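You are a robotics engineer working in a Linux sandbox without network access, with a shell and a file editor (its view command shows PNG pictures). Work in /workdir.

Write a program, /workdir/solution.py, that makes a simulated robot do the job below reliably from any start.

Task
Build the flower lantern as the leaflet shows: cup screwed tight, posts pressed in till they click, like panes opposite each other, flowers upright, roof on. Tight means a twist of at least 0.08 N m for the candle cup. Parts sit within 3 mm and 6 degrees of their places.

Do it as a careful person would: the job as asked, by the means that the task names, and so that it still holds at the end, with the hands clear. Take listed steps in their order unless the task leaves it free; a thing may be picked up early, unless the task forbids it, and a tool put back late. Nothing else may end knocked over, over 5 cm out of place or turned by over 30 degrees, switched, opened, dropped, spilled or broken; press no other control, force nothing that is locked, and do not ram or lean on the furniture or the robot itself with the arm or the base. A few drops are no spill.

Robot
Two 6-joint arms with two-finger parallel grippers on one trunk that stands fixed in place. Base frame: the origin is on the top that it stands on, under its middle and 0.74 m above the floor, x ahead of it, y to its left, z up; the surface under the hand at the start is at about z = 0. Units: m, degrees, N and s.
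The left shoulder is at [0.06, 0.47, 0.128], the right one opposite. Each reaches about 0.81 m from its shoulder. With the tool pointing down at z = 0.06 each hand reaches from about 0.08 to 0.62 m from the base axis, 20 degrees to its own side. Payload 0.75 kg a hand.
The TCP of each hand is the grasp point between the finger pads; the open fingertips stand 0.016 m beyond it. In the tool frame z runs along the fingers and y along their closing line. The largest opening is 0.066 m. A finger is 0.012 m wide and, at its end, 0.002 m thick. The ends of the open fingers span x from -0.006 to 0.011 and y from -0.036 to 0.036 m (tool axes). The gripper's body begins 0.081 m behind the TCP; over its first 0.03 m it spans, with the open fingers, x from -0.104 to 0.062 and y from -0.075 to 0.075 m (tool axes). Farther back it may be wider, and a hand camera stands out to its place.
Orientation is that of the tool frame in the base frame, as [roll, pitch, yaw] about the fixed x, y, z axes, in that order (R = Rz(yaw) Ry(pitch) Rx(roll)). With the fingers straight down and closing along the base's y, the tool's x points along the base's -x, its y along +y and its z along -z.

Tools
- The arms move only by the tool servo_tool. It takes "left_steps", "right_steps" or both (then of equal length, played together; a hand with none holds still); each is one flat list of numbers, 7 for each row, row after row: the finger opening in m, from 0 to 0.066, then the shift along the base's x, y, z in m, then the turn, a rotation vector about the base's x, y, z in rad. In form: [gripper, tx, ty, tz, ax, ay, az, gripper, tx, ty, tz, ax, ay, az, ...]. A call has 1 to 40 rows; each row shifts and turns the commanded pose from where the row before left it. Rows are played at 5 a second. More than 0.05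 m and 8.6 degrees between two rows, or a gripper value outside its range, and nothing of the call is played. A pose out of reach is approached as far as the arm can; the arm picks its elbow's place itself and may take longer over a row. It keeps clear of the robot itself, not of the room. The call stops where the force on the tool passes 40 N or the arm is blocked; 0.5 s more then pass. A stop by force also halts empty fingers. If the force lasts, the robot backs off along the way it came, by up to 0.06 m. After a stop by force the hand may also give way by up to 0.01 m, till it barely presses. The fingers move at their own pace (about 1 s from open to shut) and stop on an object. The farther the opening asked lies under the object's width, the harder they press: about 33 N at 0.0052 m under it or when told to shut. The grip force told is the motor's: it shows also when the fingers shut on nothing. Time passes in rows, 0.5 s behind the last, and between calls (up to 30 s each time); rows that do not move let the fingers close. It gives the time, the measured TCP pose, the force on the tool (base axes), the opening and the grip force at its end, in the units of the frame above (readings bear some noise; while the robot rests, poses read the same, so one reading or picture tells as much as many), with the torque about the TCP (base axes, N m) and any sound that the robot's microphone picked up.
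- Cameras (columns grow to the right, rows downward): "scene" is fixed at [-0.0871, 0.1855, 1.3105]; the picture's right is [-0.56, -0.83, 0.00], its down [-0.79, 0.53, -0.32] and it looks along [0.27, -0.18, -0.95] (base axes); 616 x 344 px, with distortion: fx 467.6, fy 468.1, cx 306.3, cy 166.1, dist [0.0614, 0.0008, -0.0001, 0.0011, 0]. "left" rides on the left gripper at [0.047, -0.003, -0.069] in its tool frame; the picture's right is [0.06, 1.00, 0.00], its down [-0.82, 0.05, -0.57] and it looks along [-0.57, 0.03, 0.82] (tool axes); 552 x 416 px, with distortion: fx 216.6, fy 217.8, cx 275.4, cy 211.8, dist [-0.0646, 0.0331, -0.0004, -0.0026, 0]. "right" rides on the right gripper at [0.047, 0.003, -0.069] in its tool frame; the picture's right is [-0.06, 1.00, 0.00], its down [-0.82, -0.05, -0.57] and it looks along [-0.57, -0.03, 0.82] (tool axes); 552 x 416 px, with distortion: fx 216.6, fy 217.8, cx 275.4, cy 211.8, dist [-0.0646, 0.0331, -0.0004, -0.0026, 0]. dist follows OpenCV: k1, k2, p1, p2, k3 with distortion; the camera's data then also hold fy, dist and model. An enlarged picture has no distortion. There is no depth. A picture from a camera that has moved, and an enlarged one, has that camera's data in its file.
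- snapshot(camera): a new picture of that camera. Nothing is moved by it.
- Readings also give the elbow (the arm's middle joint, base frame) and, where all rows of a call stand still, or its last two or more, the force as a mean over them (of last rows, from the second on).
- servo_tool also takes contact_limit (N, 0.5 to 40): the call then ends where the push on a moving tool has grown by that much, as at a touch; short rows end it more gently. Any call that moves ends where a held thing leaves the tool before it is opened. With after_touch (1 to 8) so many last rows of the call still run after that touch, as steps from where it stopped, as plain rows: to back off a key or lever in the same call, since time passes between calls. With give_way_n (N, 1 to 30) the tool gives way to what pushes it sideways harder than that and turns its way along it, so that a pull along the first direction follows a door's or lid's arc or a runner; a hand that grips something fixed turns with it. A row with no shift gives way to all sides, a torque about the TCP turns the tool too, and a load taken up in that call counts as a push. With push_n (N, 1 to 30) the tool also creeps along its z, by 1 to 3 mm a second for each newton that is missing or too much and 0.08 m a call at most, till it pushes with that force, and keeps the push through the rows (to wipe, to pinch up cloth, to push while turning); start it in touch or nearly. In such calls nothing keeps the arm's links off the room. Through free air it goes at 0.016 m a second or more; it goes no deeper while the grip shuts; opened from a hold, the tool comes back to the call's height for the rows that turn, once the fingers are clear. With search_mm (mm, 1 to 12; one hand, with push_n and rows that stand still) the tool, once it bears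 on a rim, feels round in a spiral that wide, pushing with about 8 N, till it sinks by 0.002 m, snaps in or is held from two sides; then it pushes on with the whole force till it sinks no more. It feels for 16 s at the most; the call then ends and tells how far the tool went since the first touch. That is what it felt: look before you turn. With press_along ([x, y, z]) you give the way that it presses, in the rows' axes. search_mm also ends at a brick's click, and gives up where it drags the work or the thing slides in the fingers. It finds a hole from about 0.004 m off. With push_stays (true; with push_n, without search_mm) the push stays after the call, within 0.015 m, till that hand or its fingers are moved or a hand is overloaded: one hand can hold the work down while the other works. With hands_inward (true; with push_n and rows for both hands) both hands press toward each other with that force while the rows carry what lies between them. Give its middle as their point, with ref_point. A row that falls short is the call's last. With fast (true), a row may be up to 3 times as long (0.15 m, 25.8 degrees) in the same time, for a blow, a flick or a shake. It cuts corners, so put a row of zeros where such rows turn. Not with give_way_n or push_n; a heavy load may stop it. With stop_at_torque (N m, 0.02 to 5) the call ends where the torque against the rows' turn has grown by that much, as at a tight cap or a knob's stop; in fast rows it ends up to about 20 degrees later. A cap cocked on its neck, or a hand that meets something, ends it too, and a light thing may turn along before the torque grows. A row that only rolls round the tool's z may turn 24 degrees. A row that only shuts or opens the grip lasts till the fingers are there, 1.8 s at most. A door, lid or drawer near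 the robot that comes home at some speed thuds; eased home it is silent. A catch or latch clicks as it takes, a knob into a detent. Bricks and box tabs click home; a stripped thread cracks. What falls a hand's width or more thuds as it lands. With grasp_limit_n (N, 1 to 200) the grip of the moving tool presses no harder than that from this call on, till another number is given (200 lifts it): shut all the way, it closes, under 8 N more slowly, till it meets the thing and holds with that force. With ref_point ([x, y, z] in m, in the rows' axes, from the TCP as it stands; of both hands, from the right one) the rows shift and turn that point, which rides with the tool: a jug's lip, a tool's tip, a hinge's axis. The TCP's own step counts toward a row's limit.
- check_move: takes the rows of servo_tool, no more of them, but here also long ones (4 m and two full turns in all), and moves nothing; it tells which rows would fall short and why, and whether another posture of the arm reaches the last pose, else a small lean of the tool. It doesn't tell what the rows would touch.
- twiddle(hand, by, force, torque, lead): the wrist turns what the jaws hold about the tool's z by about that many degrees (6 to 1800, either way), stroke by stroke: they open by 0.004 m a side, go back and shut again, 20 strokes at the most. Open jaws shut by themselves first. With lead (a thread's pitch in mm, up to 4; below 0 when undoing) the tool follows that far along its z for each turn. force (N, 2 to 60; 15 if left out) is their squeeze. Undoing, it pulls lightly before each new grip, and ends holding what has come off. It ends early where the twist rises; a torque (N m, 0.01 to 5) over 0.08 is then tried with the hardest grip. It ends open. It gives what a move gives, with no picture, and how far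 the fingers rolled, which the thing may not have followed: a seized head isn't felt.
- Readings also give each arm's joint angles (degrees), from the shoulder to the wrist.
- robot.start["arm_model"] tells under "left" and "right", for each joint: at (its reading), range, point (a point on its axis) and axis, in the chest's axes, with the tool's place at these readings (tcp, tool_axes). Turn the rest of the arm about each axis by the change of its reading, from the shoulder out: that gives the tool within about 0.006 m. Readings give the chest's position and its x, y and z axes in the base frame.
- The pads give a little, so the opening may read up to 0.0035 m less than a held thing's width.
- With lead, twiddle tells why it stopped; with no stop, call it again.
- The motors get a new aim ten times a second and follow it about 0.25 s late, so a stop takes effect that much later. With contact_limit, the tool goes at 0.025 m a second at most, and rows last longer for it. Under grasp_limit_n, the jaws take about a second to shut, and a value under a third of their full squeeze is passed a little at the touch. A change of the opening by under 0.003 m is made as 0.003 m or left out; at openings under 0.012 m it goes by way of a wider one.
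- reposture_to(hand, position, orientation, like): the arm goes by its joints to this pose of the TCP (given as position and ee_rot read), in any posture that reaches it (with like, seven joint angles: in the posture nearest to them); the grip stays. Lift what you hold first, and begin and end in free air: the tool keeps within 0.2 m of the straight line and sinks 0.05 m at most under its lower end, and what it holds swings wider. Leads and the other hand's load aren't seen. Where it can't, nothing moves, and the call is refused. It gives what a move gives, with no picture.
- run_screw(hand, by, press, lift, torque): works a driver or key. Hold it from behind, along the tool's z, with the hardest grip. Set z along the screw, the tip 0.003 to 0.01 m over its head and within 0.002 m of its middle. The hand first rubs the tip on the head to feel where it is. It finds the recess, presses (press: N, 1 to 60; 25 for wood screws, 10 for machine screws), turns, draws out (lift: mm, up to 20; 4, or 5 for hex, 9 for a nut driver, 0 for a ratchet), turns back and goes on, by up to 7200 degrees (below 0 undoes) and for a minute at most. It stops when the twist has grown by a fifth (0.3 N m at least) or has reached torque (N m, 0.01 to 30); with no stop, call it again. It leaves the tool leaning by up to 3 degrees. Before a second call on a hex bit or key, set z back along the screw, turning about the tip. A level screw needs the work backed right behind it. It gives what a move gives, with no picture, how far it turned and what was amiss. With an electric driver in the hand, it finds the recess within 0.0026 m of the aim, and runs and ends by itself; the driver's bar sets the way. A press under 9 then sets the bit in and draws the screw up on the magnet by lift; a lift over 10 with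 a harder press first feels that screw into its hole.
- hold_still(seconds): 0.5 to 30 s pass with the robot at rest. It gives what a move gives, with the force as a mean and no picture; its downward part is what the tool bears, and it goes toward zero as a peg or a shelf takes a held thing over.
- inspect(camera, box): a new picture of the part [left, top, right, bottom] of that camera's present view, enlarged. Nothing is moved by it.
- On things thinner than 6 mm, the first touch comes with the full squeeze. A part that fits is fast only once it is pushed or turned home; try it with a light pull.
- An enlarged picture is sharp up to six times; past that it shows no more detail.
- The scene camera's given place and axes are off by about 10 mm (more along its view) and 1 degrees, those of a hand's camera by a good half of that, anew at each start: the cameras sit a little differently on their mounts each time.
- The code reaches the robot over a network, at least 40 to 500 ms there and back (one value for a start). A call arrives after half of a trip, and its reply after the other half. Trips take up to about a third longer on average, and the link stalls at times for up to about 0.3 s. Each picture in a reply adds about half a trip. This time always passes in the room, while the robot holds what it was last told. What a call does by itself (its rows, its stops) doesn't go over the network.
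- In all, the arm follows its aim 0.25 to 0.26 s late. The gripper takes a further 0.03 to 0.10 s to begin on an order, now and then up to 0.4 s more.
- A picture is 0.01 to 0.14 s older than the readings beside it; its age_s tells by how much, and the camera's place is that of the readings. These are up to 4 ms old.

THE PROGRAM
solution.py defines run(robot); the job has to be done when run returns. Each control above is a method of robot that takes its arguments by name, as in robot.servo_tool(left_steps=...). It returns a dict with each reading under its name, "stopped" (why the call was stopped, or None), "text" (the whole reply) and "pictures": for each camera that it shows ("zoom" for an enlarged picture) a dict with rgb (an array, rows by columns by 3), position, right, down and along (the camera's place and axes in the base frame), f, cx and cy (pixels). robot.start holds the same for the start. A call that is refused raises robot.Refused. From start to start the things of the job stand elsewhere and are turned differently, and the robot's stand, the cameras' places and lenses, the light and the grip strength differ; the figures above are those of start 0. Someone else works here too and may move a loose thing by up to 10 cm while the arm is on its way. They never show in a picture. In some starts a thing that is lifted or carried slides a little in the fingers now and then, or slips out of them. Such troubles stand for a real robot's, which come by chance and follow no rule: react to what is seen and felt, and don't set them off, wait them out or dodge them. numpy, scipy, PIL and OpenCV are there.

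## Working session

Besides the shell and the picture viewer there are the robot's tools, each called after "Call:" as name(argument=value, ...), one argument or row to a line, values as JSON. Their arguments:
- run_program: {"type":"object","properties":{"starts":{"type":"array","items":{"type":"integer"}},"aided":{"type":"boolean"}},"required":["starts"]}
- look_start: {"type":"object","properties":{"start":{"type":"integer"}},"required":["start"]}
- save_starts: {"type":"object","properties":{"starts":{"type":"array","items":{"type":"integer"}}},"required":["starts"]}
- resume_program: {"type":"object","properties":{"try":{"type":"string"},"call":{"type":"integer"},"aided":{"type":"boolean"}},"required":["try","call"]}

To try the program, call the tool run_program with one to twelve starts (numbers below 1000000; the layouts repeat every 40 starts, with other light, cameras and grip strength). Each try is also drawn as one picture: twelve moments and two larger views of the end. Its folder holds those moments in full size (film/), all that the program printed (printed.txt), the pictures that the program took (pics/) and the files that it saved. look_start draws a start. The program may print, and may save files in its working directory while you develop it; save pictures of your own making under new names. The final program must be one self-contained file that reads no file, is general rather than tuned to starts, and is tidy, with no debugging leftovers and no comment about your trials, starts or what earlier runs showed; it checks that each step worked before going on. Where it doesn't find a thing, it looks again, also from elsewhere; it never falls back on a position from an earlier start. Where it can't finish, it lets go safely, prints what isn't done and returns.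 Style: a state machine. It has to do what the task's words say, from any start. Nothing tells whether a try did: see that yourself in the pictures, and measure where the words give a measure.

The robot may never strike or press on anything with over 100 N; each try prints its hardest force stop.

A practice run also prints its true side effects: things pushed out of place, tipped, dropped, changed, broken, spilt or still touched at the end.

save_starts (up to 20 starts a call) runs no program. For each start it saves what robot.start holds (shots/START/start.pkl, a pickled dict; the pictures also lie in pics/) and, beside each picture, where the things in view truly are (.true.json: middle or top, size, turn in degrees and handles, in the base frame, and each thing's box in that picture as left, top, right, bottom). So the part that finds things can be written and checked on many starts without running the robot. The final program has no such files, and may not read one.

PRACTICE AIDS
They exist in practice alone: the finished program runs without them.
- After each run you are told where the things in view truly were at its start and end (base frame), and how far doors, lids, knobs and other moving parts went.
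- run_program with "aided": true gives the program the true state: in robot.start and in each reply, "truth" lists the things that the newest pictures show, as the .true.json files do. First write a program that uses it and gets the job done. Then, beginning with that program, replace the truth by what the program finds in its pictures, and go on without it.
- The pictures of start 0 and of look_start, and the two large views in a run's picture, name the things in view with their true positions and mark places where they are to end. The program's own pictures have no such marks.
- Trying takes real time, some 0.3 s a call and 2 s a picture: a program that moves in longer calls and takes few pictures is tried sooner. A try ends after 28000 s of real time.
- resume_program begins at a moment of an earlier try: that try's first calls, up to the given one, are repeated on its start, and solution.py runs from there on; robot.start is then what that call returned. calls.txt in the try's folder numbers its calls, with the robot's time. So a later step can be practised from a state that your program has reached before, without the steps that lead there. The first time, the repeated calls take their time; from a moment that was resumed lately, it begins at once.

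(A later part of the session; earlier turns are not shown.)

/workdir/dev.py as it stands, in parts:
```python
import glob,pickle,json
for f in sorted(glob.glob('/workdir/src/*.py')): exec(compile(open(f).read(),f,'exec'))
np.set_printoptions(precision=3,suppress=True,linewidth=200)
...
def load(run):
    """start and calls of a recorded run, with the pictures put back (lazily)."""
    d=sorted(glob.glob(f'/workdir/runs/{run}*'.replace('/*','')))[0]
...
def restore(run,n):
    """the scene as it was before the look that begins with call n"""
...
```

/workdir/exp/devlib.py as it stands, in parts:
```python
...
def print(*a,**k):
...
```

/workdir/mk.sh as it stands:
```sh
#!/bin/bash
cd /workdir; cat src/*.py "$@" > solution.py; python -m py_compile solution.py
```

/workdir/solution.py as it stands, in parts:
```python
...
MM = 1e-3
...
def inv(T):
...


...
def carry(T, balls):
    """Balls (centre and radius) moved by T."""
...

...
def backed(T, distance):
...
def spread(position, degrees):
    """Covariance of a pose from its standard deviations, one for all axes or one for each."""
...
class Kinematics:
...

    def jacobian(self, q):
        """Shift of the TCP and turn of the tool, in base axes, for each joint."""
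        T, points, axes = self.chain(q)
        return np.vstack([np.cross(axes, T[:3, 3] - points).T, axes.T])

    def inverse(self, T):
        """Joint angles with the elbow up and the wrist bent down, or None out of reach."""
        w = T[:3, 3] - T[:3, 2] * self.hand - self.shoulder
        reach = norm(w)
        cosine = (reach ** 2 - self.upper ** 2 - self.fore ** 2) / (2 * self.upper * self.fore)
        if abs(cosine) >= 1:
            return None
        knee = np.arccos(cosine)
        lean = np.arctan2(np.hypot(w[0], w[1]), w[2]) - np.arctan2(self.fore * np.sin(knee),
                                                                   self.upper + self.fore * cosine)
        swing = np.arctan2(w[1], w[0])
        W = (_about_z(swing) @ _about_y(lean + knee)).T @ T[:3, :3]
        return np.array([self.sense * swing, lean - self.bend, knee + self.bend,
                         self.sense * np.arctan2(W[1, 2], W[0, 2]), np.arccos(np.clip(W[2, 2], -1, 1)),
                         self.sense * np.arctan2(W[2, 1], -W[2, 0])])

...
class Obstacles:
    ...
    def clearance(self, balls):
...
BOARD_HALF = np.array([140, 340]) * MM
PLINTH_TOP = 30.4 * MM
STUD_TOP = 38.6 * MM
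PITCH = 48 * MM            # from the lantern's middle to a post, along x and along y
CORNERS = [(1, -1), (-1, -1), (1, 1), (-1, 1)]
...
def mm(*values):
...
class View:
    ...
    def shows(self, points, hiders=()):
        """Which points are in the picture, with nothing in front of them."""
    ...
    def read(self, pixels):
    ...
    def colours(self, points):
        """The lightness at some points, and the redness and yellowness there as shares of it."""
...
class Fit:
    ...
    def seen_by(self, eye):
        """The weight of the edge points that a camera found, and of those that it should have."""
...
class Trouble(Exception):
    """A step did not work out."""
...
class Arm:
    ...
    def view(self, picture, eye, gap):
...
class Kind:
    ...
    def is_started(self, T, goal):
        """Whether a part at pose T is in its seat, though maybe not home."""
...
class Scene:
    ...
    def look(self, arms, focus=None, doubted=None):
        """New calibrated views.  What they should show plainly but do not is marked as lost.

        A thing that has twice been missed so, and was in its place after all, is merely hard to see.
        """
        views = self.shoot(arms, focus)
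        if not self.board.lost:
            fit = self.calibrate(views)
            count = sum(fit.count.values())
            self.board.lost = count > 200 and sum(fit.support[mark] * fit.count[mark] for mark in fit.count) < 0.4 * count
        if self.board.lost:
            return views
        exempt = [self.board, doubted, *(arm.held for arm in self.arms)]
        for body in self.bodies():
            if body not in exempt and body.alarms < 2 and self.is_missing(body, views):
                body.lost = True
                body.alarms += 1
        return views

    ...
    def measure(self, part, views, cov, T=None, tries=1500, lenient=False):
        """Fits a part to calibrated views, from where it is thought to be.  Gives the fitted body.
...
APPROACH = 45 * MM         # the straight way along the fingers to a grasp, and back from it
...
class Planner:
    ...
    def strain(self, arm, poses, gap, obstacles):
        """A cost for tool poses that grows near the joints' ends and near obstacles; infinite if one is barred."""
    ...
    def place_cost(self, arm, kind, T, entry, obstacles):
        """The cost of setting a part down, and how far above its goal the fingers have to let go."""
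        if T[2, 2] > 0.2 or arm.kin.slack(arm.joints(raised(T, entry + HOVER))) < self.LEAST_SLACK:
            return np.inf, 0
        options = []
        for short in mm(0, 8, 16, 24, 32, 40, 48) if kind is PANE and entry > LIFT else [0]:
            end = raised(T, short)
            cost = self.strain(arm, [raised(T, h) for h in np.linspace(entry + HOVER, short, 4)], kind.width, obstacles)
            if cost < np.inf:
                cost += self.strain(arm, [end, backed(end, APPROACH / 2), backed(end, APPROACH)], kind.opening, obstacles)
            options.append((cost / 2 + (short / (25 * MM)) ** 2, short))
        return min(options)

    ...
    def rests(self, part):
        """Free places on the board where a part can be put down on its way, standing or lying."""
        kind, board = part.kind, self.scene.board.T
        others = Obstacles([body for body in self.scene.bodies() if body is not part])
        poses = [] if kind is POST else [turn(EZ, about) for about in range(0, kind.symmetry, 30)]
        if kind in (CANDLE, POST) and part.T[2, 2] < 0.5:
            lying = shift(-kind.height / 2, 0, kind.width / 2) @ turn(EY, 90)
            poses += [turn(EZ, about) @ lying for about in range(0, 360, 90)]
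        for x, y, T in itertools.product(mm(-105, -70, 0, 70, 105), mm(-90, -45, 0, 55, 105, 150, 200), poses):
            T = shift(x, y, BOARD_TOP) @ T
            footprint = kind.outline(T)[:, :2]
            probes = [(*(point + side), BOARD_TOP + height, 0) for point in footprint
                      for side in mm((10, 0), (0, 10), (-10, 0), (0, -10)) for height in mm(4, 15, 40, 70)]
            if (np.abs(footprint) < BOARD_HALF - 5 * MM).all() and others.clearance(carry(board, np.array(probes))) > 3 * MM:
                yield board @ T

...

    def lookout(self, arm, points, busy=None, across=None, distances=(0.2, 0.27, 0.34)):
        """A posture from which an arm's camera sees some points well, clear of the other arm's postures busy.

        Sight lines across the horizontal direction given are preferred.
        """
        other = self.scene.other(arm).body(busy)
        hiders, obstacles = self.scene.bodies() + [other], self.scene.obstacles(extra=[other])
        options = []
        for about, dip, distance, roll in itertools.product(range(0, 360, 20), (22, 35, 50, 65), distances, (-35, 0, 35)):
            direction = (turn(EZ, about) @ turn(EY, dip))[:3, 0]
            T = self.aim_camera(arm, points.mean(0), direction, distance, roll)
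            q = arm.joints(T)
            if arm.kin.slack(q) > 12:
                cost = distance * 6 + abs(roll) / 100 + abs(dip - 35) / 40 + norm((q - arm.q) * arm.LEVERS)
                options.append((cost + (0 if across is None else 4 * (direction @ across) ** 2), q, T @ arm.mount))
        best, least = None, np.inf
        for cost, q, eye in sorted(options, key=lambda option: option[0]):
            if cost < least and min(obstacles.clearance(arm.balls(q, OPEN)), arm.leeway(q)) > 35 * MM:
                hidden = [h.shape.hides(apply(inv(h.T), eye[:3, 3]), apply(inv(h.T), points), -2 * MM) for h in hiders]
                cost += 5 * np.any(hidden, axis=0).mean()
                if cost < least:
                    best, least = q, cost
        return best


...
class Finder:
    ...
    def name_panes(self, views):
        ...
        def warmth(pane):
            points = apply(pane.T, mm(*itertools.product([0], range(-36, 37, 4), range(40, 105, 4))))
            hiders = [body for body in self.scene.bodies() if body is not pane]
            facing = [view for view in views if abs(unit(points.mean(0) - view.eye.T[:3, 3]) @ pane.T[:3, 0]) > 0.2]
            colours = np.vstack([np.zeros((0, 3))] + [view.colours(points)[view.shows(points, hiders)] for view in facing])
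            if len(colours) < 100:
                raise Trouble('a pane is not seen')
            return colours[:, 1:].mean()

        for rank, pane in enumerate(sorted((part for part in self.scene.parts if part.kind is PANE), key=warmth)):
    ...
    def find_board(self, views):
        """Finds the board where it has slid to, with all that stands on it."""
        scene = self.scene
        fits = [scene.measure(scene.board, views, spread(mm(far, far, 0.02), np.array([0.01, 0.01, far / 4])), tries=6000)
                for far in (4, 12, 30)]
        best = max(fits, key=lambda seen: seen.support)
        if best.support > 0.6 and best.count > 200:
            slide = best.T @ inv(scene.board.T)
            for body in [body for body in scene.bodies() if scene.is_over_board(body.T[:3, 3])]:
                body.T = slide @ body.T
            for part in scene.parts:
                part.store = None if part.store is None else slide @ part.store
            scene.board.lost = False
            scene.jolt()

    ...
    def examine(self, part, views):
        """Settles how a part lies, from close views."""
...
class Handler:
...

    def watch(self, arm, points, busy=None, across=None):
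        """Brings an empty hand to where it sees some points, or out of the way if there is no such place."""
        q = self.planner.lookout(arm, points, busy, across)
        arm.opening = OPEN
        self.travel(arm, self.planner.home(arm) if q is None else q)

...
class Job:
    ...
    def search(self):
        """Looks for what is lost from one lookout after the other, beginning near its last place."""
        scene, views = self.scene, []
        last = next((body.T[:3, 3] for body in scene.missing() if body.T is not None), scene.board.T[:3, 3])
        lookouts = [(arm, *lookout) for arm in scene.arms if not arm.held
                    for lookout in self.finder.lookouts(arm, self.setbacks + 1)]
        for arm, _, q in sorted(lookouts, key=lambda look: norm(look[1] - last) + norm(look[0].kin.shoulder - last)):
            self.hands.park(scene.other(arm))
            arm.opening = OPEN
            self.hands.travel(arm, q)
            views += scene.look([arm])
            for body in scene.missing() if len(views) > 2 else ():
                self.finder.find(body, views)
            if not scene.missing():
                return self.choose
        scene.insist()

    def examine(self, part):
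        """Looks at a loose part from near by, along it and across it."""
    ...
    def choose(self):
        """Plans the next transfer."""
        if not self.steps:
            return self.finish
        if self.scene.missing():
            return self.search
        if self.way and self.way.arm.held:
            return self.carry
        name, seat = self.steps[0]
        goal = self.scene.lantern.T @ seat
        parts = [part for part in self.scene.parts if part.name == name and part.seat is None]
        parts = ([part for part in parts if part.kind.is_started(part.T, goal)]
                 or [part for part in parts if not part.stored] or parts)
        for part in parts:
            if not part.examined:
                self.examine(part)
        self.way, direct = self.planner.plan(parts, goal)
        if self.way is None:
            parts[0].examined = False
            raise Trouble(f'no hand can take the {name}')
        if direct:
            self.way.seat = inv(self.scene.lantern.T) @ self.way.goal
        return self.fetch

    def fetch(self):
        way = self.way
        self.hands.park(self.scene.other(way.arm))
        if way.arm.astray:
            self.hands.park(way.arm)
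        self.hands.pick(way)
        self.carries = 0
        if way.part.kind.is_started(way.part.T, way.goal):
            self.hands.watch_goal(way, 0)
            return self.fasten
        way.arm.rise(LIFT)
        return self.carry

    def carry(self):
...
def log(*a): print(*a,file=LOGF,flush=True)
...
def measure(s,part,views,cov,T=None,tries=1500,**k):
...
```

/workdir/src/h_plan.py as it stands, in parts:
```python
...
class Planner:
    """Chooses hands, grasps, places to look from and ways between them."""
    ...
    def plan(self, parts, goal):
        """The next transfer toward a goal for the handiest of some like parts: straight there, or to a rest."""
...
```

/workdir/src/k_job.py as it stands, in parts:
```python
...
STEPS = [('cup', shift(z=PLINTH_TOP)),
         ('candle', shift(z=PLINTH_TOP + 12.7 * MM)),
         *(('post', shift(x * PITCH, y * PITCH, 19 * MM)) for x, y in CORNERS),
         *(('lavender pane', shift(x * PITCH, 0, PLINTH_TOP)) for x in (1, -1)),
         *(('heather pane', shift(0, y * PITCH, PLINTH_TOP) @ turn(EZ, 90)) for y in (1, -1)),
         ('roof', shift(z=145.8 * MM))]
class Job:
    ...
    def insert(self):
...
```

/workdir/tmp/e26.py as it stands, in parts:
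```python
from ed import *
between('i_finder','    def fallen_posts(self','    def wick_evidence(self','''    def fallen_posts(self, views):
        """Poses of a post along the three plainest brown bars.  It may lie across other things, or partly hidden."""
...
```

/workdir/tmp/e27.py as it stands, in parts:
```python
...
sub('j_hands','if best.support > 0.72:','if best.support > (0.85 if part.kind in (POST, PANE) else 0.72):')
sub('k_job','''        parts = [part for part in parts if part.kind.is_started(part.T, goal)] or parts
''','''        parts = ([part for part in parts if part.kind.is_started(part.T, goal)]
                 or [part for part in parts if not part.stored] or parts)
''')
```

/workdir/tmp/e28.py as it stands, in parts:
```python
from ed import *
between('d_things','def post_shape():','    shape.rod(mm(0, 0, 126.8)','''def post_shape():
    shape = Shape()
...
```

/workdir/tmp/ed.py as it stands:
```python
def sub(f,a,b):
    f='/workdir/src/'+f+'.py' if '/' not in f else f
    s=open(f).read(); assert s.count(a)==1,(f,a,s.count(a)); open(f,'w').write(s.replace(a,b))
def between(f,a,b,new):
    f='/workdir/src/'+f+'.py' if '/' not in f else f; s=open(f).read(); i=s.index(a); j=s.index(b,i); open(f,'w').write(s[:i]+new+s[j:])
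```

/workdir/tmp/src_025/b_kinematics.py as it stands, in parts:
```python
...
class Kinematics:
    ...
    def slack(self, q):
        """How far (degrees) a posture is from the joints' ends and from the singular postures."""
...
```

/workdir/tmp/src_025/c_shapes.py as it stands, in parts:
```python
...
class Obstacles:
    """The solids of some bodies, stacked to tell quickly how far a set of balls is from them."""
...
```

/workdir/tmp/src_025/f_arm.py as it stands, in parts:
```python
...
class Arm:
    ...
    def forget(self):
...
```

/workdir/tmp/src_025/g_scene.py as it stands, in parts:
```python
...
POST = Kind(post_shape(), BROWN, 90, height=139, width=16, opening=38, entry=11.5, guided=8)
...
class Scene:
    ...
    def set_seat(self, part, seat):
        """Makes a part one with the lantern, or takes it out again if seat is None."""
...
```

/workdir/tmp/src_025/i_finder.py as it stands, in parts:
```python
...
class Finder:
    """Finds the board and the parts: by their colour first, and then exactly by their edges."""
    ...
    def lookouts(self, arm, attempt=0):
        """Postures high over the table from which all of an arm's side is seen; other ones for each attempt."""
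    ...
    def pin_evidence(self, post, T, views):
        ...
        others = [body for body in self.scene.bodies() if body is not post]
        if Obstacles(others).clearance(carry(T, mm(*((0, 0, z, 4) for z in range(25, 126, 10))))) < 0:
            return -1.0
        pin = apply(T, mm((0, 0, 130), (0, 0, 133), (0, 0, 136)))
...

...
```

Call:
run_program(
  starts=[8,30,31,35,36,2,9,14],
)

```text
start 8: the program ran to its end; ended at 997 s after 595 calls; force stops 0; side effects: none; picture: runs/025_start8/film.png
truly, at the start (base frame, m): lantern plinth middle [0.325, 0.053, 0.025], turned -81.0 degrees; beeswax candle middle [0.165, 0.28, 0.043], turned -142.0 degrees; lavender pane middle [0.409, -0.09, 0.067], turned -81.0 degrees; heather pane middle [0.429, -0.214, 0.067], turned -81.0 degrees; heather pane middle [0.291, -0.109, 0.067], turned -81.0 degrees; lavender pane middle [0.311, -0.233, 0.067], turned -81.0 degrees; lantern roof middle [0.351, 0.24, 0.04], turned -81.0 degrees; candle cup middle [0.149, 0.197, 0.019], turned 107.0 degrees; grooved post middle [0.192, 0.341, 0.081], turned -81.0 degrees; grooved post middle [0.252, 0.35, 0.081], turned -81.0 degrees; grooved post middle [0.311, 0.36, 0.081], turned -81.0 degrees; grooved post middle [0.37, 0.37, 0.081], turned -81.0 degrees; flower lantern work board middle [0.325, 0.053, 0.014], turned -81.0 degrees; flower lantern leaflet middle [0.632, 0.05, 0.133], turned -90.0 degrees; purple square bead middle [0.303, 0.5, 0.024], turned -42.0 degrees; pink fluted bead middle [0.433, 0.5, 0.023], turned -90.0 degrees
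truly, at the end (base frame, m): lantern plinth middle [0.326, 0.052, 0.025], turned -81.0 degrees; beeswax candle middle [0.325, 0.051, 0.075], turned -128.0 degrees; lavender pane middle [0.41, -0.091, 0.067], turned -81.0 degrees; heather pane middle [0.43, -0.214, 0.067], turned -81.0 degrees; heather pane middle [0.291, -0.11, 0.067], turned -81.0 degrees; lavender pane middle [0.311, -0.234, 0.067], turned -81.0 degrees; lantern roof middle [0.351, 0.239, 0.04], turned -81.0 degrees; candle cup middle [0.326, 0.052, 0.044], turned 171.0 degrees; grooved post middle [0.286, -0.003, 0.089], turned -81.0 degrees; grooved post middle [0.381, 0.012, 0.089], turned 99.0 degrees; grooved post middle [0.365, 0.107, 0.089], turned -81.0 degrees; grooved post middle [0.27, 0.091, 0.089], turned -81.0 degrees; pink fluted bead middle [0.433, 0.5, 0.023], turned -90.0 degrees; blue cone bead middle [0.433, 0.6, 0.025], turned -90.0 degrees; flower lantern work board middle [0.326, 0.052, 0.014], turned -81.0 degrees
The cup is in place.
The candle is in place.
Setback in "carry": let go on purpose
The post is in place.
The post is in place.
The post is in place.
The post is in place.
The lantern is built.

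start 30: the program ran to its end; ended at 1160 s after 480 calls; force stops 0; side effects: none; picture: runs/025_start30/film.png
truly, at the start (base frame, m): lantern plinth middle [0.363, -0.05, 0.025], turned -90.0 degrees; beeswax candle middle [0.172, 0.184, 0.032], turned -125.0 degrees; lavender pane middle [0.423, -0.205, 0.067], turned -90.0 degrees; heather pane middle [0.423, -0.33, 0.067], turned -90.0 degrees; heather pane middle [0.303, -0.205, 0.067], turned -90.0 degrees; lavender pane middle [0.303, -0.33, 0.067], turned -90.0 degrees; lantern roof middle [0.414, 0.113, 0.04], turned 20.0 degrees; candle cup middle [0.258, 0.034, 0.024], turned 95.0 degrees; grooved post middle [0.278, 0.255, 0.081], turned -90.0 degrees; grooved post middle [0.338, 0.255, 0.081], turned -90.0 degrees; grooved post middle [0.398, 0.255, 0.081], turned -90.0 degrees; grooved post middle [0.458, 0.255, 0.081], turned -90.0 degrees; flower lantern work board middle [0.363, -0.05, 0.014], turned -90.0 degrees; purple square bead middle [0.303, 0.4, 0.024], turned -42.0 degrees; pink fluted bead middle [0.433, 0.4, 0.023], turned -90.0 degrees; flower lantern leaflet middle [0.632, -0.05, 0.133], turned -90.0 degrees
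truly, at the end (base frame, m): lantern plinth middle [0.364, -0.049, 0.025], turned -90.0 degrees; beeswax candle middle [0.364, -0.05, 0.075], turned -111.0 degrees; lavender pane middle [0.423, -0.204, 0.067], turned -90.0 degrees; heather pane middle [0.423, -0.329, 0.067], turned -90.0 degrees; heather pane middle [0.303, -0.204, 0.067], turned -90.0 degrees; lavender pane middle [0.303, -0.329, 0.067], turned -90.0 degrees; lantern roof middle [0.414, 0.114, 0.04], turned 20.0 degrees; candle cup middle [0.364, -0.049, 0.044], turned 80.0 degrees; grooved post middle [0.368, 0.206, 0.019], turned -94.0 degrees; grooved post middle [0.338, 0.256, 0.081], turned -90.0 degrees; grooved post middle [0.398, 0.256, 0.081], turned -90.0 degrees; grooved post middle [0.458, 0.256, 0.081], turned -90.0 degrees; purple square bead middle [0.303, 0.4, 0.024], turned -42.0 degrees; green ball bead middle [0.293, 0.5, 0.029], turned -90.0 degrees; pink fluted bead middle [0.433, 0.4, 0.023], turned -90.0 degrees; blue cone bead middle [0.433, 0.5, 0.025], turned -90.0 degrees
The cup is in place.
The candle is in place.
Setback in "carry": let go on purpose
Setback in "choose": the post is not where it was
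Setback in "choose": the post is not where it was
Setback in "choose": no hand can take the post
Setback in "choose": no hand can take the post
Setback in "choose": no hand can take the post
Setback in "choose": no hand can take the post
Setback in "choose": no hand can take the post
Setback in "choose": no hand can take the post
Setback in "choose": no hand can take the post
Not done: post, post, post, post

start 31: the program ran to its end; ended at 1109 s after 571 calls; force stops 0; side effects: none; picture: runs/025_start31/film.png
truly, at the start (base frame, m): lantern plinth middle [0.266, -0.042, 0.025], turned -88.0 degrees; beeswax candle middle [0.218, 0.205, 0.043], turned -62.0 degrees; lavender pane middle [0.331, -0.195, 0.067], turned -88.0 degrees; heather pane middle [0.335, -0.32, 0.067], turned -88.0 degrees; heather pane middle [0.211, -0.199, 0.067], turned -88.0 degrees; lavender pane middle [0.215, -0.324, 0.067], turned -88.0 degrees; lantern roof middle [0.34, 0.167, 0.04], turned 79.0 degrees; candle cup middle [0.095, 0.294, 0.014], turned -49.0 degrees; grooved post middle [0.171, 0.26, 0.081], turned -88.0 degrees; grooved post middle [0.23, 0.262, 0.081], turned -88.0 degrees; grooved post middle [0.29, 0.264, 0.081], turned -88.0 degrees; grooved post middle [0.35, 0.266, 0.081], turned -88.0 degrees; flower lantern work board middle [0.266, -0.042, 0.014], turned -88.0 degrees; flower lantern leaflet middle [0.567, -0.013, 0.133], turned -87.0 degrees; pink fluted bead middle [0.383, 0.4, 0.023], turned -90.0 degrees; purple square bead middle [0.253, 0.4, 0.024], turned -42.0 degrees
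truly, at the end (base frame, m): lantern plinth middle [0.268, -0.046, 0.025], turned -89.0 degrees; beeswax candle middle [0.268, -0.047, 0.075], turned -134.0 degrees; lavender pane middle [0.331, -0.196, 0.067], turned -88.0 degrees; heather pane middle [0.336, -0.321, 0.067], turned -88.0 degrees; heather pane middle [0.211, -0.2, 0.067], turned -88.0 degrees; lavender pane middle [0.216, -0.325, 0.067], turned -88.0 degrees; lantern roof middle [0.34, 0.166, 0.04], turned 79.0 degrees; candle cup middle [0.268, -0.046, 0.044], turned -25.0 degrees; grooved post middle [0.315, 0.003, 0.089], turned -89.0 degrees; grooved post middle [0.317, -0.093, 0.089], turned -179.0 degrees; grooved post middle [0.221, -0.095, 0.089], turned -89.0 degrees; grooved post middle [0.219, 0.001, 0.089], turned -90.0 degrees; purple square bead middle [0.253, 0.4, 0.024], turned -42.0 degrees; green ball bead middle [0.243, 0.5, 0.029], turned -90.0 degrees; pink fluted bead middle [0.383, 0.4, 0.023], turned -90.0 degrees; blue cone bead middle [0.383, 0.5, 0.025], turned -90.0 degrees
The cup is in place.
The candle is in place.
Setback in "carry": let go on purpose
The post is in place.
The post is in place.
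The post is in place.
The post is in place.
The lantern is built.

start 35: the program ran to its end; ended at 1009 s after 590 calls; force stops 0; side effects: none; picture: runs/025_start35/film.png
truly, at the start (base frame, m): lantern plinth middle [0.363, 0.0, 0.025], turned -90.0 degrees; beeswax candle middle [0.356, 0.361, 0.032], turned 1.0 degrees; lavender pane middle [0.423, -0.155, 0.067], turned -90.0 degrees; heather pane middle [0.423, -0.28, 0.067], turned -90.0 degrees; heather pane middle [0.303, -0.155, 0.067], turned -90.0 degrees; lavender pane middle [0.303, -0.28, 0.067], turned -90.0 degrees; lantern roof middle [0.377, 0.173, 0.04], turned -105.0 degrees; candle cup middle [0.182, 0.182, 0.013], turned -99.0 degrees; grooved post middle [0.278, 0.305, 0.081], turned -90.0 degrees; grooved post middle [0.338, 0.305, 0.081], turned -90.0 degrees; grooved post middle [0.398, 0.305, 0.081], turned -90.0 degrees; grooved post middle [0.458, 0.305, 0.081], turned -90.0 degrees; flower lantern work board middle [0.363, 0.0, 0.014], turned -90.0 degrees; purple square bead middle [0.303, 0.45, 0.024], turned -42.0 degrees; pink fluted bead middle [0.433, 0.45, 0.023], turned -90.0 degrees; flower lantern leaflet middle [0.621, -0.002, 0.133], turned -91.0 degrees
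truly, at the end (base frame, m): lantern plinth middle [0.362, 0.001, 0.025], turned -91.0 degrees; beeswax candle middle [0.361, 0.0, 0.075], turned -45.0 degrees; lavender pane middle [0.423, -0.155, 0.067], turned -90.0 degrees; heather pane middle [0.423, -0.28, 0.067], turned -90.0 degrees; heather pane middle [0.303, -0.155, 0.067], turned -90.0 degrees; lavender pane middle [0.303, -0.28, 0.067], turned -90.0 degrees; lantern roof middle [0.377, 0.173, 0.04], turned -105.0 degrees; candle cup middle [0.362, 0.001, 0.044], turned -84.0 degrees; grooved post middle [0.409, -0.048, 0.089], turned -91.0 degrees; grooved post middle [0.313, -0.047, 0.089], turned -91.0 degrees; grooved post middle [0.411, 0.048, 0.089], turned -91.0 degrees; grooved post middle [0.315, 0.049, 0.089], turned 179.0 degrees; purple square bead middle [0.303, 0.45, 0.024], turned -42.0 degrees; green ball bead middle [0.293, 0.55, 0.029], turned -90.0 degrees; pink fluted bead middle [0.433, 0.45, 0.023], turned -90.0 degrees; blue cone bead middle [0.433, 0.55, 0.025], turned -90.0 degrees
The cup is in place.
The candle is in place.
The post is in place.
The post is in place.
The post is in place.
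Setback in "carry": let go on purpose
The post is in place.
The lantern is built.

start 36: the program ran to its end; ended at 1012 s after 424 calls; force stops 0; side effects: none; picture: runs/025_start36/film.png
truly, at the start (base frame, m): lantern plinth middle [0.294, -0.035, 0.025], turned -89.0 degrees; beeswax candle middle [0.513, 0.318, 0.032], turned 122.0 degrees; lavender pane middle [0.357, -0.189, 0.067], turned -89.0 degrees; heather pane middle [0.36, -0.314, 0.067], turned -89.0 degrees; heather pane middle [0.237, -0.192, 0.067], turned -89.0 degrees; lavender pane middle [0.24, -0.316, 0.067], turned -89.0 degrees; lantern roof middle [0.298, 0.152, 0.04], turned -114.0 degrees; candle cup middle [0.117, 0.082, 0.013], turned 126.0 degrees; grooved post middle [0.201, 0.268, 0.081], turned -89.0 degrees; grooved post middle [0.261, 0.269, 0.081], turned -89.0 degrees; grooved post middle [0.321, 0.271, 0.081], turned -89.0 degrees; grooved post middle [0.381, 0.272, 0.081], turned -89.0 degrees; flower lantern work board middle [0.294, -0.035, 0.014], turned -89.0 degrees; flower lantern leaflet middle [0.567, -0.043, 0.133], turned -91.0 degrees; pink fluted bead middle [0.383, 0.45, 0.023], turned -90.0 degrees; purple square bead middle [0.253, 0.45, 0.024], turned -42.0 degrees
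truly, at the end (base frame, m): lantern plinth middle [0.295, -0.038, 0.025], turned -89.0 degrees; beeswax candle middle [0.296, -0.039, 0.075], turned 78.0 degrees; lavender pane middle [0.358, -0.19, 0.067], turned -89.0 degrees; heather pane middle [0.361, -0.315, 0.067], turned -89.0 degrees; heather pane middle [0.238, -0.193, 0.067], turned -89.0 degrees; lavender pane middle [0.241, -0.318, 0.067], turned -89.0 degrees; lantern roof middle [0.299, 0.151, 0.04], turned -114.0 degrees; candle cup middle [0.295, -0.038, 0.044], turned 129.0 degrees; grooved post middle [0.202, 0.267, 0.081], turned -89.0 degrees; grooved post middle [0.289, 0.341, 0.008], turned -157.0 degrees; grooved post middle [0.322, 0.269, 0.081], turned -93.0 degrees; grooved post middle [0.382, 0.271, 0.081], turned -89.0 degrees; purple square bead middle [0.253, 0.45, 0.024], turned -42.0 degrees; pink fluted bead middle [0.383, 0.45, 0.023], turned -90.0 degrees; green ball bead middle [0.243, 0.55, 0.029], turned -90.0 degrees; blue cone bead middle [0.383, 0.55, 0.025], turned -90.0 degrees
The cup is in place.
The candle is in place.
Setback in "carry": let go on purpose
Setback in "choose": no hand can take the post
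Setback in "choose": no hand can take the post
Setback in "choose": no hand can take the post
Setback in "choose": no hand can take the post
Setback in "choose": no hand can take the post
Setback in "choose": no hand can take the post
Setback in "choose": no hand can take the post
Setback in "choose": no hand can take the post
Setback in "choose": no hand can take the post
Not done: post, post, post, post

start 2: the program ran to its end; ended at 1049 s after 590 calls; force stops 0; side effects: none; picture: runs/025_start2/film.png
truly, at the start (base frame, m): lantern plinth middle [0.335, -0.04, 0.025], turned -82.0 degrees; beeswax candle middle [0.496, 0.288, 0.019], turned 94.0 degrees; lavender pane middle [0.415, -0.186, 0.067], turned -82.0 degrees; heather pane middle [0.431, -0.31, 0.067], turned -82.0 degrees; heather pane middle [0.296, -0.202, 0.067], turned -82.0 degrees; lavender pane middle [0.313, -0.326, 0.067], turned -82.0 degrees; lantern roof middle [0.361, 0.115, 0.04], turned 100.0 degrees; candle cup middle [0.136, 0.266, 0.014], turned -107.0 degrees; grooved post middle [0.211, 0.251, 0.081], turned -82.0 degrees; grooved post middle [0.27, 0.259, 0.081], turned -82.0 degrees; grooved post middle [0.33, 0.267, 0.081], turned -82.0 degrees; grooved post middle [0.389, 0.274, 0.081], turned -82.0 degrees; flower lantern work board middle [0.335, -0.04, 0.014], turned -82.0 degrees; purple square bead middle [0.303, 0.4, 0.024], turned -42.0 degrees; pink fluted bead middle [0.433, 0.4, 0.023], turned -90.0 degrees; flower lantern leaflet middle [0.632, -0.05, 0.133], turned -90.0 degrees
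truly, at the end (base frame, m): lantern plinth middle [0.337, -0.039, 0.025], turned -83.0 degrees; beeswax candle middle [0.337, -0.04, 0.075], turned 26.0 degrees; lavender pane middle [0.415, -0.186, 0.067], turned -82.0 degrees; heather pane middle [0.432, -0.31, 0.067], turned -82.0 degrees; heather pane middle [0.297, -0.201, 0.067], turned -82.0 degrees; lavender pane middle [0.313, -0.325, 0.067], turned -82.0 degrees; lantern roof middle [0.361, 0.116, 0.04], turned 100.0 degrees; candle cup middle [0.337, -0.039, 0.044], turned -115.0 degrees; grooved post middle [0.295, -0.092, 0.089], turned -83.0 degrees; grooved post middle [0.39, -0.08, 0.089], turned 6.0 degrees; grooved post middle [0.378, 0.015, 0.089], turned -83.0 degrees; grooved post middle [0.283, 0.003, 0.089], turned -83.0 degrees; purple square bead middle [0.303, 0.4, 0.024], turned -42.0 degrees; green ball bead middle [0.293, 0.5, 0.029], turned -90.0 degrees; pink fluted bead middle [0.433, 0.4, 0.023], turned -90.0 degrees; blue cone bead middle [0.433, 0.5, 0.025], turned -90.0 degrees
The cup is in place.
The candle is in place.
Setback in "carry": let go on purpose
The post is in place.
The post is in place.
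The post is in place.
The post is in place.
The lantern is built.

start 9: the program ran to its end; ended at 1379 s after 630 calls; force stops 0; side effects: none; picture: runs/025_start9/film.png
truly, at the start (base frame, m): lantern plinth middle [0.316, -0.117, 0.025], turned -90.0 degrees; beeswax candle middle [0.113, 0.03, 0.019], turned -89.0 degrees; lavender pane middle [0.377, -0.272, 0.067], turned -90.0 degrees; heather pane middle [0.378, -0.397, 0.067], turned -90.0 degrees; heather pane middle [0.257, -0.272, 0.067], turned -90.0 degrees; lavender pane middle [0.258, -0.397, 0.067], turned -90.0 degrees; lantern roof middle [0.365, 0.071, 0.04], turned 47.0 degrees; candle cup middle [0.138, 0.193, 0.013], turned 105.0 degrees; grooved post middle [0.23, 0.187, 0.081], turned -90.0 degrees; grooved post middle [0.29, 0.188, 0.081], turned -90.0 degrees; grooved post middle [0.35, 0.188, 0.081], turned -90.0 degrees; grooved post middle [0.41, 0.188, 0.081], turned -90.0 degrees; flower lantern work board middle [0.316, -0.117, 0.014], turned -90.0 degrees; pink fluted bead middle [0.383, 0.35, 0.023], turned -90.0 degrees; flower lantern leaflet middle [0.582, -0.1, 0.133], turned -90.0 degrees; purple square bead middle [0.253, 0.35, 0.024], turned -42.0 degrees
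truly, at the end (base frame, m): lantern plinth middle [0.319, -0.114, 0.025], turned -90.0 degrees; beeswax candle middle [0.318, -0.113, 0.075], turned -102.0 degrees; lavender pane middle [0.378, -0.271, 0.067], turned -90.0 degrees; heather pane middle [0.378, -0.396, 0.067], turned -90.0 degrees; heather pane middle [0.258, -0.272, 0.067], turned -90.0 degrees; lavender pane middle [0.258, -0.397, 0.067], turned -90.0 degrees; lantern roof middle [0.366, 0.072, 0.04], turned 47.0 degrees; candle cup middle [0.319, -0.114, 0.044], turned 91.0 degrees; grooved post middle [0.367, -0.162, 0.089], turned -91.0 degrees; grooved post middle [0.271, -0.162, 0.089], turned -90.0 degrees; grooved post middle [0.367, -0.066, 0.089], turned -91.0 degrees; grooved post middle [0.271, -0.066, 0.089], turned -88.0 degrees; purple square bead middle [0.253, 0.35, 0.024], turned -42.0 degrees; green ball bead middle [0.243, 0.45, 0.029], turned -90.0 degrees; pink fluted bead middle [0.383, 0.35, 0.023], turned -90.0 degrees; blue cone bead middle [0.383, 0.45, 0.025], turned -90.0 degrees
The cup is in place.
The candle is in place.
The post is in place.
The post is in place.
The post is in place.
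Setback in "carry": let go on purpose
The post is in place.
The lantern is built.

start 14: the program ran to its end; ended at 1336 s after 679 calls; force stops 0; side effects: none; picture: runs/025_start14/film.png
truly, at the start (base frame, m): lantern plinth middle [0.373, 0.074, 0.025], turned -89.0 degrees; beeswax candle middle [0.192, 0.3, 0.032], turned -125.0 degrees; lavender pane middle [0.436, -0.08, 0.067], turned -89.0 degrees; heather pane middle [0.438, -0.205, 0.067], turned -89.0 degrees; heather pane middle [0.316, -0.081, 0.067], turned -89.0 degrees; lavender pane middle [0.318, -0.206, 0.067], turned -89.0 degrees; lantern roof middle [0.398, 0.267, 0.04], turned -89.0 degrees; candle cup middle [0.241, 0.435, 0.013], turned -177.0 degrees; grooved post middle [0.283, 0.378, 0.081], turned -89.0 degrees; grooved post middle [0.343, 0.379, 0.081], turned -89.0 degrees; grooved post middle [0.403, 0.38, 0.081], turned -89.0 degrees; grooved post middle [0.463, 0.381, 0.081], turned -89.0 degrees; flower lantern work board middle [0.373, 0.074, 0.014], turned -89.0 degrees; flower lantern leaflet middle [0.632, 0.1, 0.133], turned -90.0 degrees; purple square bead middle [0.303, 0.55, 0.024], turned -42.0 degrees
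truly, at the end (base frame, m): lantern plinth middle [0.373, 0.074, 0.025], turned -89.0 degrees; beeswax candle middle [0.374, 0.074, 0.075], turned 108.0 degrees; lavender pane middle [0.436, -0.08, 0.067], turned -89.0 degrees; heather pane middle [0.438, -0.205, 0.067], turned -89.0 degrees; heather pane middle [0.316, -0.082, 0.067], turned -89.0 degrees; lavender pane middle [0.318, -0.207, 0.067], turned -89.0 degrees; lantern roof middle [0.399, 0.266, 0.04], turned -89.0 degrees; candle cup middle [0.373, 0.074, 0.044], turned 147.0 degrees; grooved post middle [0.326, 0.025, 0.089], turned -90.0 degrees; grooved post middle [0.422, 0.027, 0.089], turned -90.0 degrees; grooved post middle [0.421, 0.123, 0.089], turned -90.0 degrees; grooved post middle [0.325, 0.121, 0.089], turned -89.0 degrees; purple square bead middle [0.303, 0.55, 0.024], turned -42.0 degrees; pink fluted bead middle [0.433, 0.55, 0.023], turned -90.0 degrees; green ball bead middle [0.293, 0.65, 0.029], turned -90.0 degrees; flower lantern work board middle [0.374, 0.074, 0.014], turned -89.0 degrees
The cup is in place.
Setback in "carry": stopped in row 24 (left hand): the held thing left the tool; the commanded pose is now the measured one
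The candle is in place.
Setback in "carry": let go on purpose
Setback in "search": the left arm does not reach there
The post is in place.
The post is in place.
The post is in place.
The post is in place.
The lantern is built.
```

```bash
cd /workdir && python tmp/sum.py 025; cat > tmp/blocked.py <<'EOF'
import sys; sys.path.insert(0,'/workdir')
from dev import *
for run in('025_start30','025_start36'):
    S=pickle.load(open(f'/workdir/runs/{run}/states.pkl','rb')); sc,_=restore(run,max(S)+1); pl=Planner(sc)
    p=[p for p in sc.parts if p.kind is POST and not p.stored][0]; print(run,p.T[:3,3]*1e3,p.T[:3,:3].round(2).tolist())
    seats=[s for n,s in STEPS if n=='post']
    for k,o in enumerate([o for o in sc.parts if o.kind is POST and o is not p]):
        w,d=pl.plan([o for o in sc.parts if o.kind is POST and o.seat is None and o is not p],sc.lantern.T@seats[k]); sc.set_seat(w.part,seats[k])
        w,d=pl.plan([p],sc.lantern.T@seats[k+1]); print(' after',k+1,w and (w.arm.hand,round(w.cost,1),d))
F=Finder(sc,pl)
for a in sc.arms:
    a.forget()
    for att in range(3): print(a.hand,att,[round(a.kin.slack(q)) for _,q in F.lookouts(a,att)])
EOF
OMP_NUM_THREADS=1 python tmp/blocked.py
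```

```text
  2  Ul~ Urx....(0.31) Cl Pl! Plx Pl Pl Pl OK cpu 94 wall 1185
  8  Ul....(0.16).(0.31) Cl Pl! Pl Plx Pl Plx OK cpu 86 wall 1116
  9  Ul~ Ur....(0.23) Cr~ Cr Pr Pl Pl Pl! Pr~ Pr OK cpu 118 wall 1424
 14  Ul....(0.39) Cl! Cl~ Clx Pl!! Plx Pl Plx Pl OK cpu 116 wall 1340
 30  Ur....(0.13).(0.3) Cl Pl!!!!!!!!!! FAIL cpu 171 wall 1132
 31  Ul....(0.2) Cl Pl! Pl~ Pl Pl Pl Pl OK cpu 95 wall 1186
 35  Ul....(0.2) Cl Pl Pl Pl Pl! Plxxx OK cpu 83 wall 1099
 36  Ul....(0.21) Cl Pl!!!!!!!!!! FAIL cpu 171 wall 1072
025_start30 [307.762 219.441  18.815] [[0.0, -0.09, 1.0], [-0.01, -1.0, -0.09], [1.0, -0.01, -0.0]]
 after 1 None
 after 2 None
 after 3 ('left', np.float64(8.8), True)
025_start36 [229.867 333.552   9.16 ] [[-0.01, -0.34, 0.94], [0.01, 0.94, 0.34], [-1.0, 0.01, -0.01]]
 after 1 ('left', np.float64(13.1), False)
 after 2 ('left', np.float64(13.1), False)
 after 3 ('left', np.float64(13.1), False)
left 0 [30, 25, 21, 39, 35, 14, 18]
left 1 [31, 29, 28, 45, 38, 21, 23]
left 2 [29, 20, 12, 33, 31, 6, 13]
right 0 [29, 24, 21, 39, 34, 13, 17]
right 1 [29, 27, 28, 45, 37, 21, 23]
right 2 [28, 19, 12, 33, 30, 5, 12]
```

```bash
cd /workdir/tmp && cat > e30.py <<'EOF'
from ed import *
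between('k_job','''        parts = ([part for part in parts if part.kind.is_started''','''    def fetch(self):''','''        parts = [part for part in parts if part.kind.is_started(part.T, goal)] or parts
        loose, stored = ([part for part in parts if part.stored == stored] for stored in (False, True))
        for part in loose:
            if not part.examined:
                self.examine(part)
        for group in filter(None, (loose, stored)):
            self.way, direct = self.planner.plan(group, goal)
            if self.way:
                self.way.seat = inv(self.scene.lantern.T) @ self.way.goal if direct else None
                return self.fetch
        for part in loose:
            part.examined = False
        raise Trouble(f'no hand can take the {name}')

''')
sub('k_job','''        lookouts = [(arm, *lookout) for arm in scene.arms if not arm.held
                    for lookout in self.finder.lookouts(arm, self.setbacks + 1)]
''','''        lookouts = [(arm, target, q) for arm in scene.arms if not arm.held
                    for target, q in self.finder.lookouts(arm, self.setbacks + 1) if arm.kin.slack(q) > 4]
''')
EOF
python e30.py; cd /workdir; cat > tmp/lint.py <<'EOF'
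import ast,re,collections
src=open('/workdir/solution.py').read(); L=src.split('\n'); t=ast.parse(src)
for i,l in enumerate(L,1):
    if len(l)>120: print('long',i,len(l),l.strip()[:90])
    if l!=l.rstrip(): print('trailing',i)
words=collections.Counter(re.findall(r'\w+',src))
for n in ast.walk(t):
    names=[]
    if isinstance(n,(ast.FunctionDef,ast.ClassDef)): names=[n.name]
    if isinstance(n,ast.Name) and isinstance(n.ctx,ast.Store): names=[n.id]
    if isinstance(n,ast.Attribute) and isinstance(n.ctx,ast.Store): names=[n.attr]
    if isinstance(n,ast.alias): names=[n.asname or n.name]
    for x in names:
        if words[x]==1: print('unused',x)
for f in ast.walk(t):
    if isinstance(f,ast.FunctionDef):
        loads={n.id for n in ast.walk(f) if isinstance(n,ast.Name) and isinstance(n.ctx,ast.Load)}
        st={n.id for n in ast.walk(f) if isinstance(n,ast.Name) and isinstance(n.ctx,ast.Store)}|{a.arg for a in f.args.args}
        u=st-loads-{'_','self'}
        if u: print('local',f.name,u)
attrs_l={n.attr for n in ast.walk(t) if isinstance(n,ast.Attribute) and isinstance(n.ctx,ast.Load)}
print('attrs never read',{n.attr for n in ast.walk(t) if isinstance(n,ast.Attribute) and isinstance(n.ctx,ast.Store)}-attrs_l)
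print('funcs never called',[f.name for f in ast.walk(t) if isinstance(f,ast.FunctionDef) and f.name not in attrs_l and f.name not in {n.id for n in ast.walk(t) if isinstance(n,ast.Name)} and not f.name.startswith('__')])
# defaults never overridden are fine; blank lines
for m in re.finditer(r'\n{4,}',src): print('blank3',src[:m.start()].count('\n')+1)
for m in re.finditer(r'[^\n]\n{1,2}(?=# -----)',src): print('section spacing',src[:m.start()].count('\n')+1)
print(len(L),'lines')
EOF
./mk.sh; python tmp/lint.py
```

```text
long 1231 122 self.board.lost = count > 200 and sum(fit.support[mark] * fit.count[mark] for mark in fit.
long 1359 122 cost += self.strain(arm, [end, backed(end, APPROACH / 2), backed(end, APPROACH)], kind.ope
long 1406 125 if (np.abs(footprint) < BOARD_HALF - 5 * MM).all() and others.clearance(carry(board, np.ar
long 1494 122 for about, dip, distance, roll in itertools.product(range(0, 360, 20), (22, 35, 50, 65), d
long 1633 123 colours = np.vstack([np.zeros((0, 3))] + [view.colours(points)[view.shows(points, hiders)]
long 1757 122 fits = [scene.measure(scene.board, views, spread(mm(far, far, 0.02), np.array([0.01, 0.01,
unused jacobian
unused STUD_TOP
attrs never read set()
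funcs never called ['jacobian']
blank3 134
blank3 392
blank3 510
blank3 781
section spacing 142
section spacing 528
2286 lines
```

```bash
cd /workdir/tmp && cat > e31.py <<'EOF'
from ed import *
import re,glob
between('b_kinematics','    def jacobian(self','    def inverse(self','')
sub('d_things','STUD_TOP = 38.6 * MM\n','')
sub('g_scene','''            count = sum(fit.count.values())
            self.board.lost = count > 200 and sum(fit.support[mark] * fit.count[mark] for mark in fit.count) < 0.4 * count
''','''            found, count = np.sum([fit.seen_by(eye) for eye in {view.eye for view in views}], axis=0)
            self.board.lost = count > 200 and found < 0.4 * count
''')
sub('h_plan','''                cost += self.strain(arm, [end, backed(end, APPROACH / 2), backed(end, APPROACH)], kind.opening, obstacles)
''','''                cost += self.strain(arm, [backed(end, APPROACH * k) for k in (0, 0.5, 1)], kind.opening, obstacles)
''')
sub('h_plan','''            if (np.abs(footprint) < BOARD_HALF - 5 * MM).all() and others.clearance(carry(board, np.array(probes))) > 3 * MM:
''','''            on_board = (np.abs(footprint) < BOARD_HALF - 5 * MM).all()
            if on_board and others.clearance(carry(board, np.array(probes))) > 3 * MM:
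''')
sub('h_plan','''        for about, dip, distance, roll in itertools.product(range(0, 360, 20), (22, 35, 50, 65), distances, (-35, 0, 35)):
''','''        for about, dip, distance, roll in itertools.product(range(0, 360, 20), (22, 35, 50, 65), mm(200, 270, 340),
                                                            (-35, 0, 35)):
''')
sub('h_plan','across=None, distances=(0.2, 0.27, 0.34)):','across=None):')
sub('i_finder','''            colours = np.vstack([np.zeros((0, 3))] + [view.colours(points)[view.shows(points, hiders)] for view in facing])
            if len(colours) < 100:
                raise Trouble('a pane is not seen')
            return colours[:, 1:].mean()
''','''            colours = [colour for view in facing for colour in view.colours(points)[view.shows(points, hiders)]]
            if len(colours) < 100:
                raise Trouble('a pane is not seen')
            return np.array(colours)[:, 1:].mean()
''')
sub('i_finder','''        fits = [scene.measure(scene.board, views, spread(mm(far, far, 0.02), np.array([0.01, 0.01, far / 4])), tries=6000)
                for far in (4, 12, 30)]
''','''        doubts = [spread(mm(far, far, 0.02), np.array([0.01, 0.01, far / 4])) for far in (4, 12, 30)]
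        fits = [scene.measure(scene.board, views, doubt, tries=6000) for doubt in doubts]
''')
for k,f in enumerate(sorted(glob.glob('/workdir/src/*.py'))):
    s=re.sub(r'\n{4,}','\n\n\n',open(f).read()).strip('\n')+'\n'
    open(f,'w').write(('\n\n' if k else '')+s)
EOF
python e31.py; cd /workdir; ./mk.sh; python tmp/lint.py; grep -n "distances" solution.py
cat > tmp/tw.py <<'EOF'
import glob,re
for d in sorted(glob.glob('runs/02[2345]_start*')):
    L=open(d+'/log.txt').read()
    free=re.findall(r'stroke #\d+ False .*twist (\S+)',L); hit=re.findall(r'stroke #\d+ True .*twist (\S+)',L); fin=re.findall(r'\n   twist (\S+)',L)
    print(d[5:].replace('_start',':'),','.join(free),'|',','.join(hit),'|',','.join(fin),end='  ;  ')
EOF
python tmp/tw.py
```

```text
attrs never read set()
funcs never called []
2280 lines
022:10 0.02,0.03,0.05 | -0.1 | 0.2  ;  022:11 0.0,-0.01,0.0 | -0.03 | 0.28  ;  022:12 0.06,0.07,0.01 | -0.01 | 0.22  ;  022:17 0.0,0.0,0.03 | -0.16,-0.16 | 0.15,0.2  ;  022:18 0.07,0.03,0.07 | -0.07,-0.16 | 0.15,0.2  ;  022:21 0.07,0.02,0.01 | 0.01,-0.15 | 0.17,0.25  ;  022:25 0.02,0.08,0.05 | 0.03 | 0.26  ;  022:3 0.02,0.01,0.02 | -0.08,-0.17 | 0.15,0.21  ;  022:32 0.02,0.01,0.04 | -0.11 | 0.22  ;  022:33 0.03,0.09,0.02 | 0.05 | 0.37  ;  022:37 0.01,0.01,0.05 | 0.02 | 0.27  ;  022:39 0.05,0.01,0.03 | -0.06 | 0.22  ;  023:13 0.04,0.04,0.07 | 0.04 | 0.24  ;  023:15 0.02,0.09,0.02 | -0.19,-0.11 | 0.18,0.21  ;  023:18 0.0,0.03,0.0 | -0.04 | 0.21  ;  023:19 0.03,0.06,0.06 | 0.05 | 0.25  ;  023:20 0.01,0.04,0.01 | -0.04 | 0.24  ;  023:21 0.03,0.01,0.08 | -0.11,-0.02 | 0.16,0.33  ;  023:23 0.01,0.02,0.04 | -0.07 | 0.29  ;  023:24 0.05,0.01,0.09 | -0.04 | 0.22  ;  023:26 -0.03,0.09,0.03 | -0.08 | 0.2  ;  023:27 0.03,0.02,0.05 | 0.04 | 0.25  ;  023:5 0.01,0.03,-0.01 |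 -0.12 | 0.22  ;  023:7 0.04,0.03,-0.01 | -0.09 | 0.2  ;  024:1 0.04,0.02,0.07 | -0.08 | 0.2  ;  024:29 0.0,0.04,-0.01 | -0.03 | 0.27  ;  024:30 0.03,0.01,0.02 | -0.17,-0.23 | 0.17,0.21  ;  024:31 0.02,0.03,0.02 | -0.12 | 0.2  ;  024:34 0.04,0.03,0.02 | 0.0 | 0.21  ;  024:35 0.06,0.09,0.05 | -0.07 | 0.32  ;  024:36 0.07,0.03,0.1 | 0.01 | 0.24  ;  024:8 0.02,-0.02,0.02 | 0.01 | 0.36  ;  025:14 0.06,-0.01,0.0 | 0.03 | 0.39  ;  025:2 0.05,0.04,0.05 | -0.13 | 0.31  ;  025:30 0.02,0.0,0.06 | -0.02,-0.02 | 0.13,0.3  ;  025:31 0.02,0.01,-0.03 | -0.05 | 0.2  ;  025:35 0.05,0.04,0.05 | -0.07 | 0.2  ;  025:36 0.06,0.01,0.06 | -0.09 | 0.21  ;  025:8 0.04,0.04,0.01 | -0.07,-0.12 | 0.16,0.31  ;  025:9 0.04,0.01,0.02 | 0.03 | 0.23  ;  
```

```bash
cd /workdir && ./mk.sh exp/devlib.py && rm -rf tmp/src_026 && cp -r src tmp/src_026 && grep -c "on purpose" solution.py; cd tmp && OMP_NUM_THREADS=1 python fallen2.py | head -3; OMP_NUM_THREADS=1 python plan1.py 11 2 21
```

```text
0
8 [267, 270, 273] (287, 217, 29) (array([291., 213.,  29.]), array([ 0.96, -0.22,  0.17])) 3.7s
30 [385, 388, 391] (453, -17, 19) (array([ 606., -252.,   16.]), array([-0.48,  0.85,  0.21])) 4.5s
30 [406, 409, 412] (453, -17, 19) (array([456., -12.,  19.]), array([-0.15,  0.99,  0.04])) 4.6s
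2 [ 0.34 -0.04] 8 l0>r0 l75(5) l30 l20 l10 l0 r20^8 r10 r30 r10 l20 8
21 [0.36 0.11] 2 l25(5)>l0 l0 l0 l0 l0 l0 l30^8 r40^16 l10 r60^24(6) l0 16
```

```bash
cd /workdir/tmp && cat > e32.py <<'EOF'
from ed import *
sub('i_finder','''        if Obstacles(others).clearance(carry(T, mm(*((0, 0, z, 4) for z in range(25, 126, 10))))) < 0:
''','''        core = carry(T, mm(*((0, 0, z, 4) for z in range(25, 126, 10))))
        if Obstacles(others + self.scene.leaflets).clearance(core) < 0:
''')
EOF
python e32.py; cd /workdir && ./mk.sh exp/devlib.py && rm -rf tmp/src_026 && cp -r src tmp/src_026 && echo ok
```

```text
ok
```

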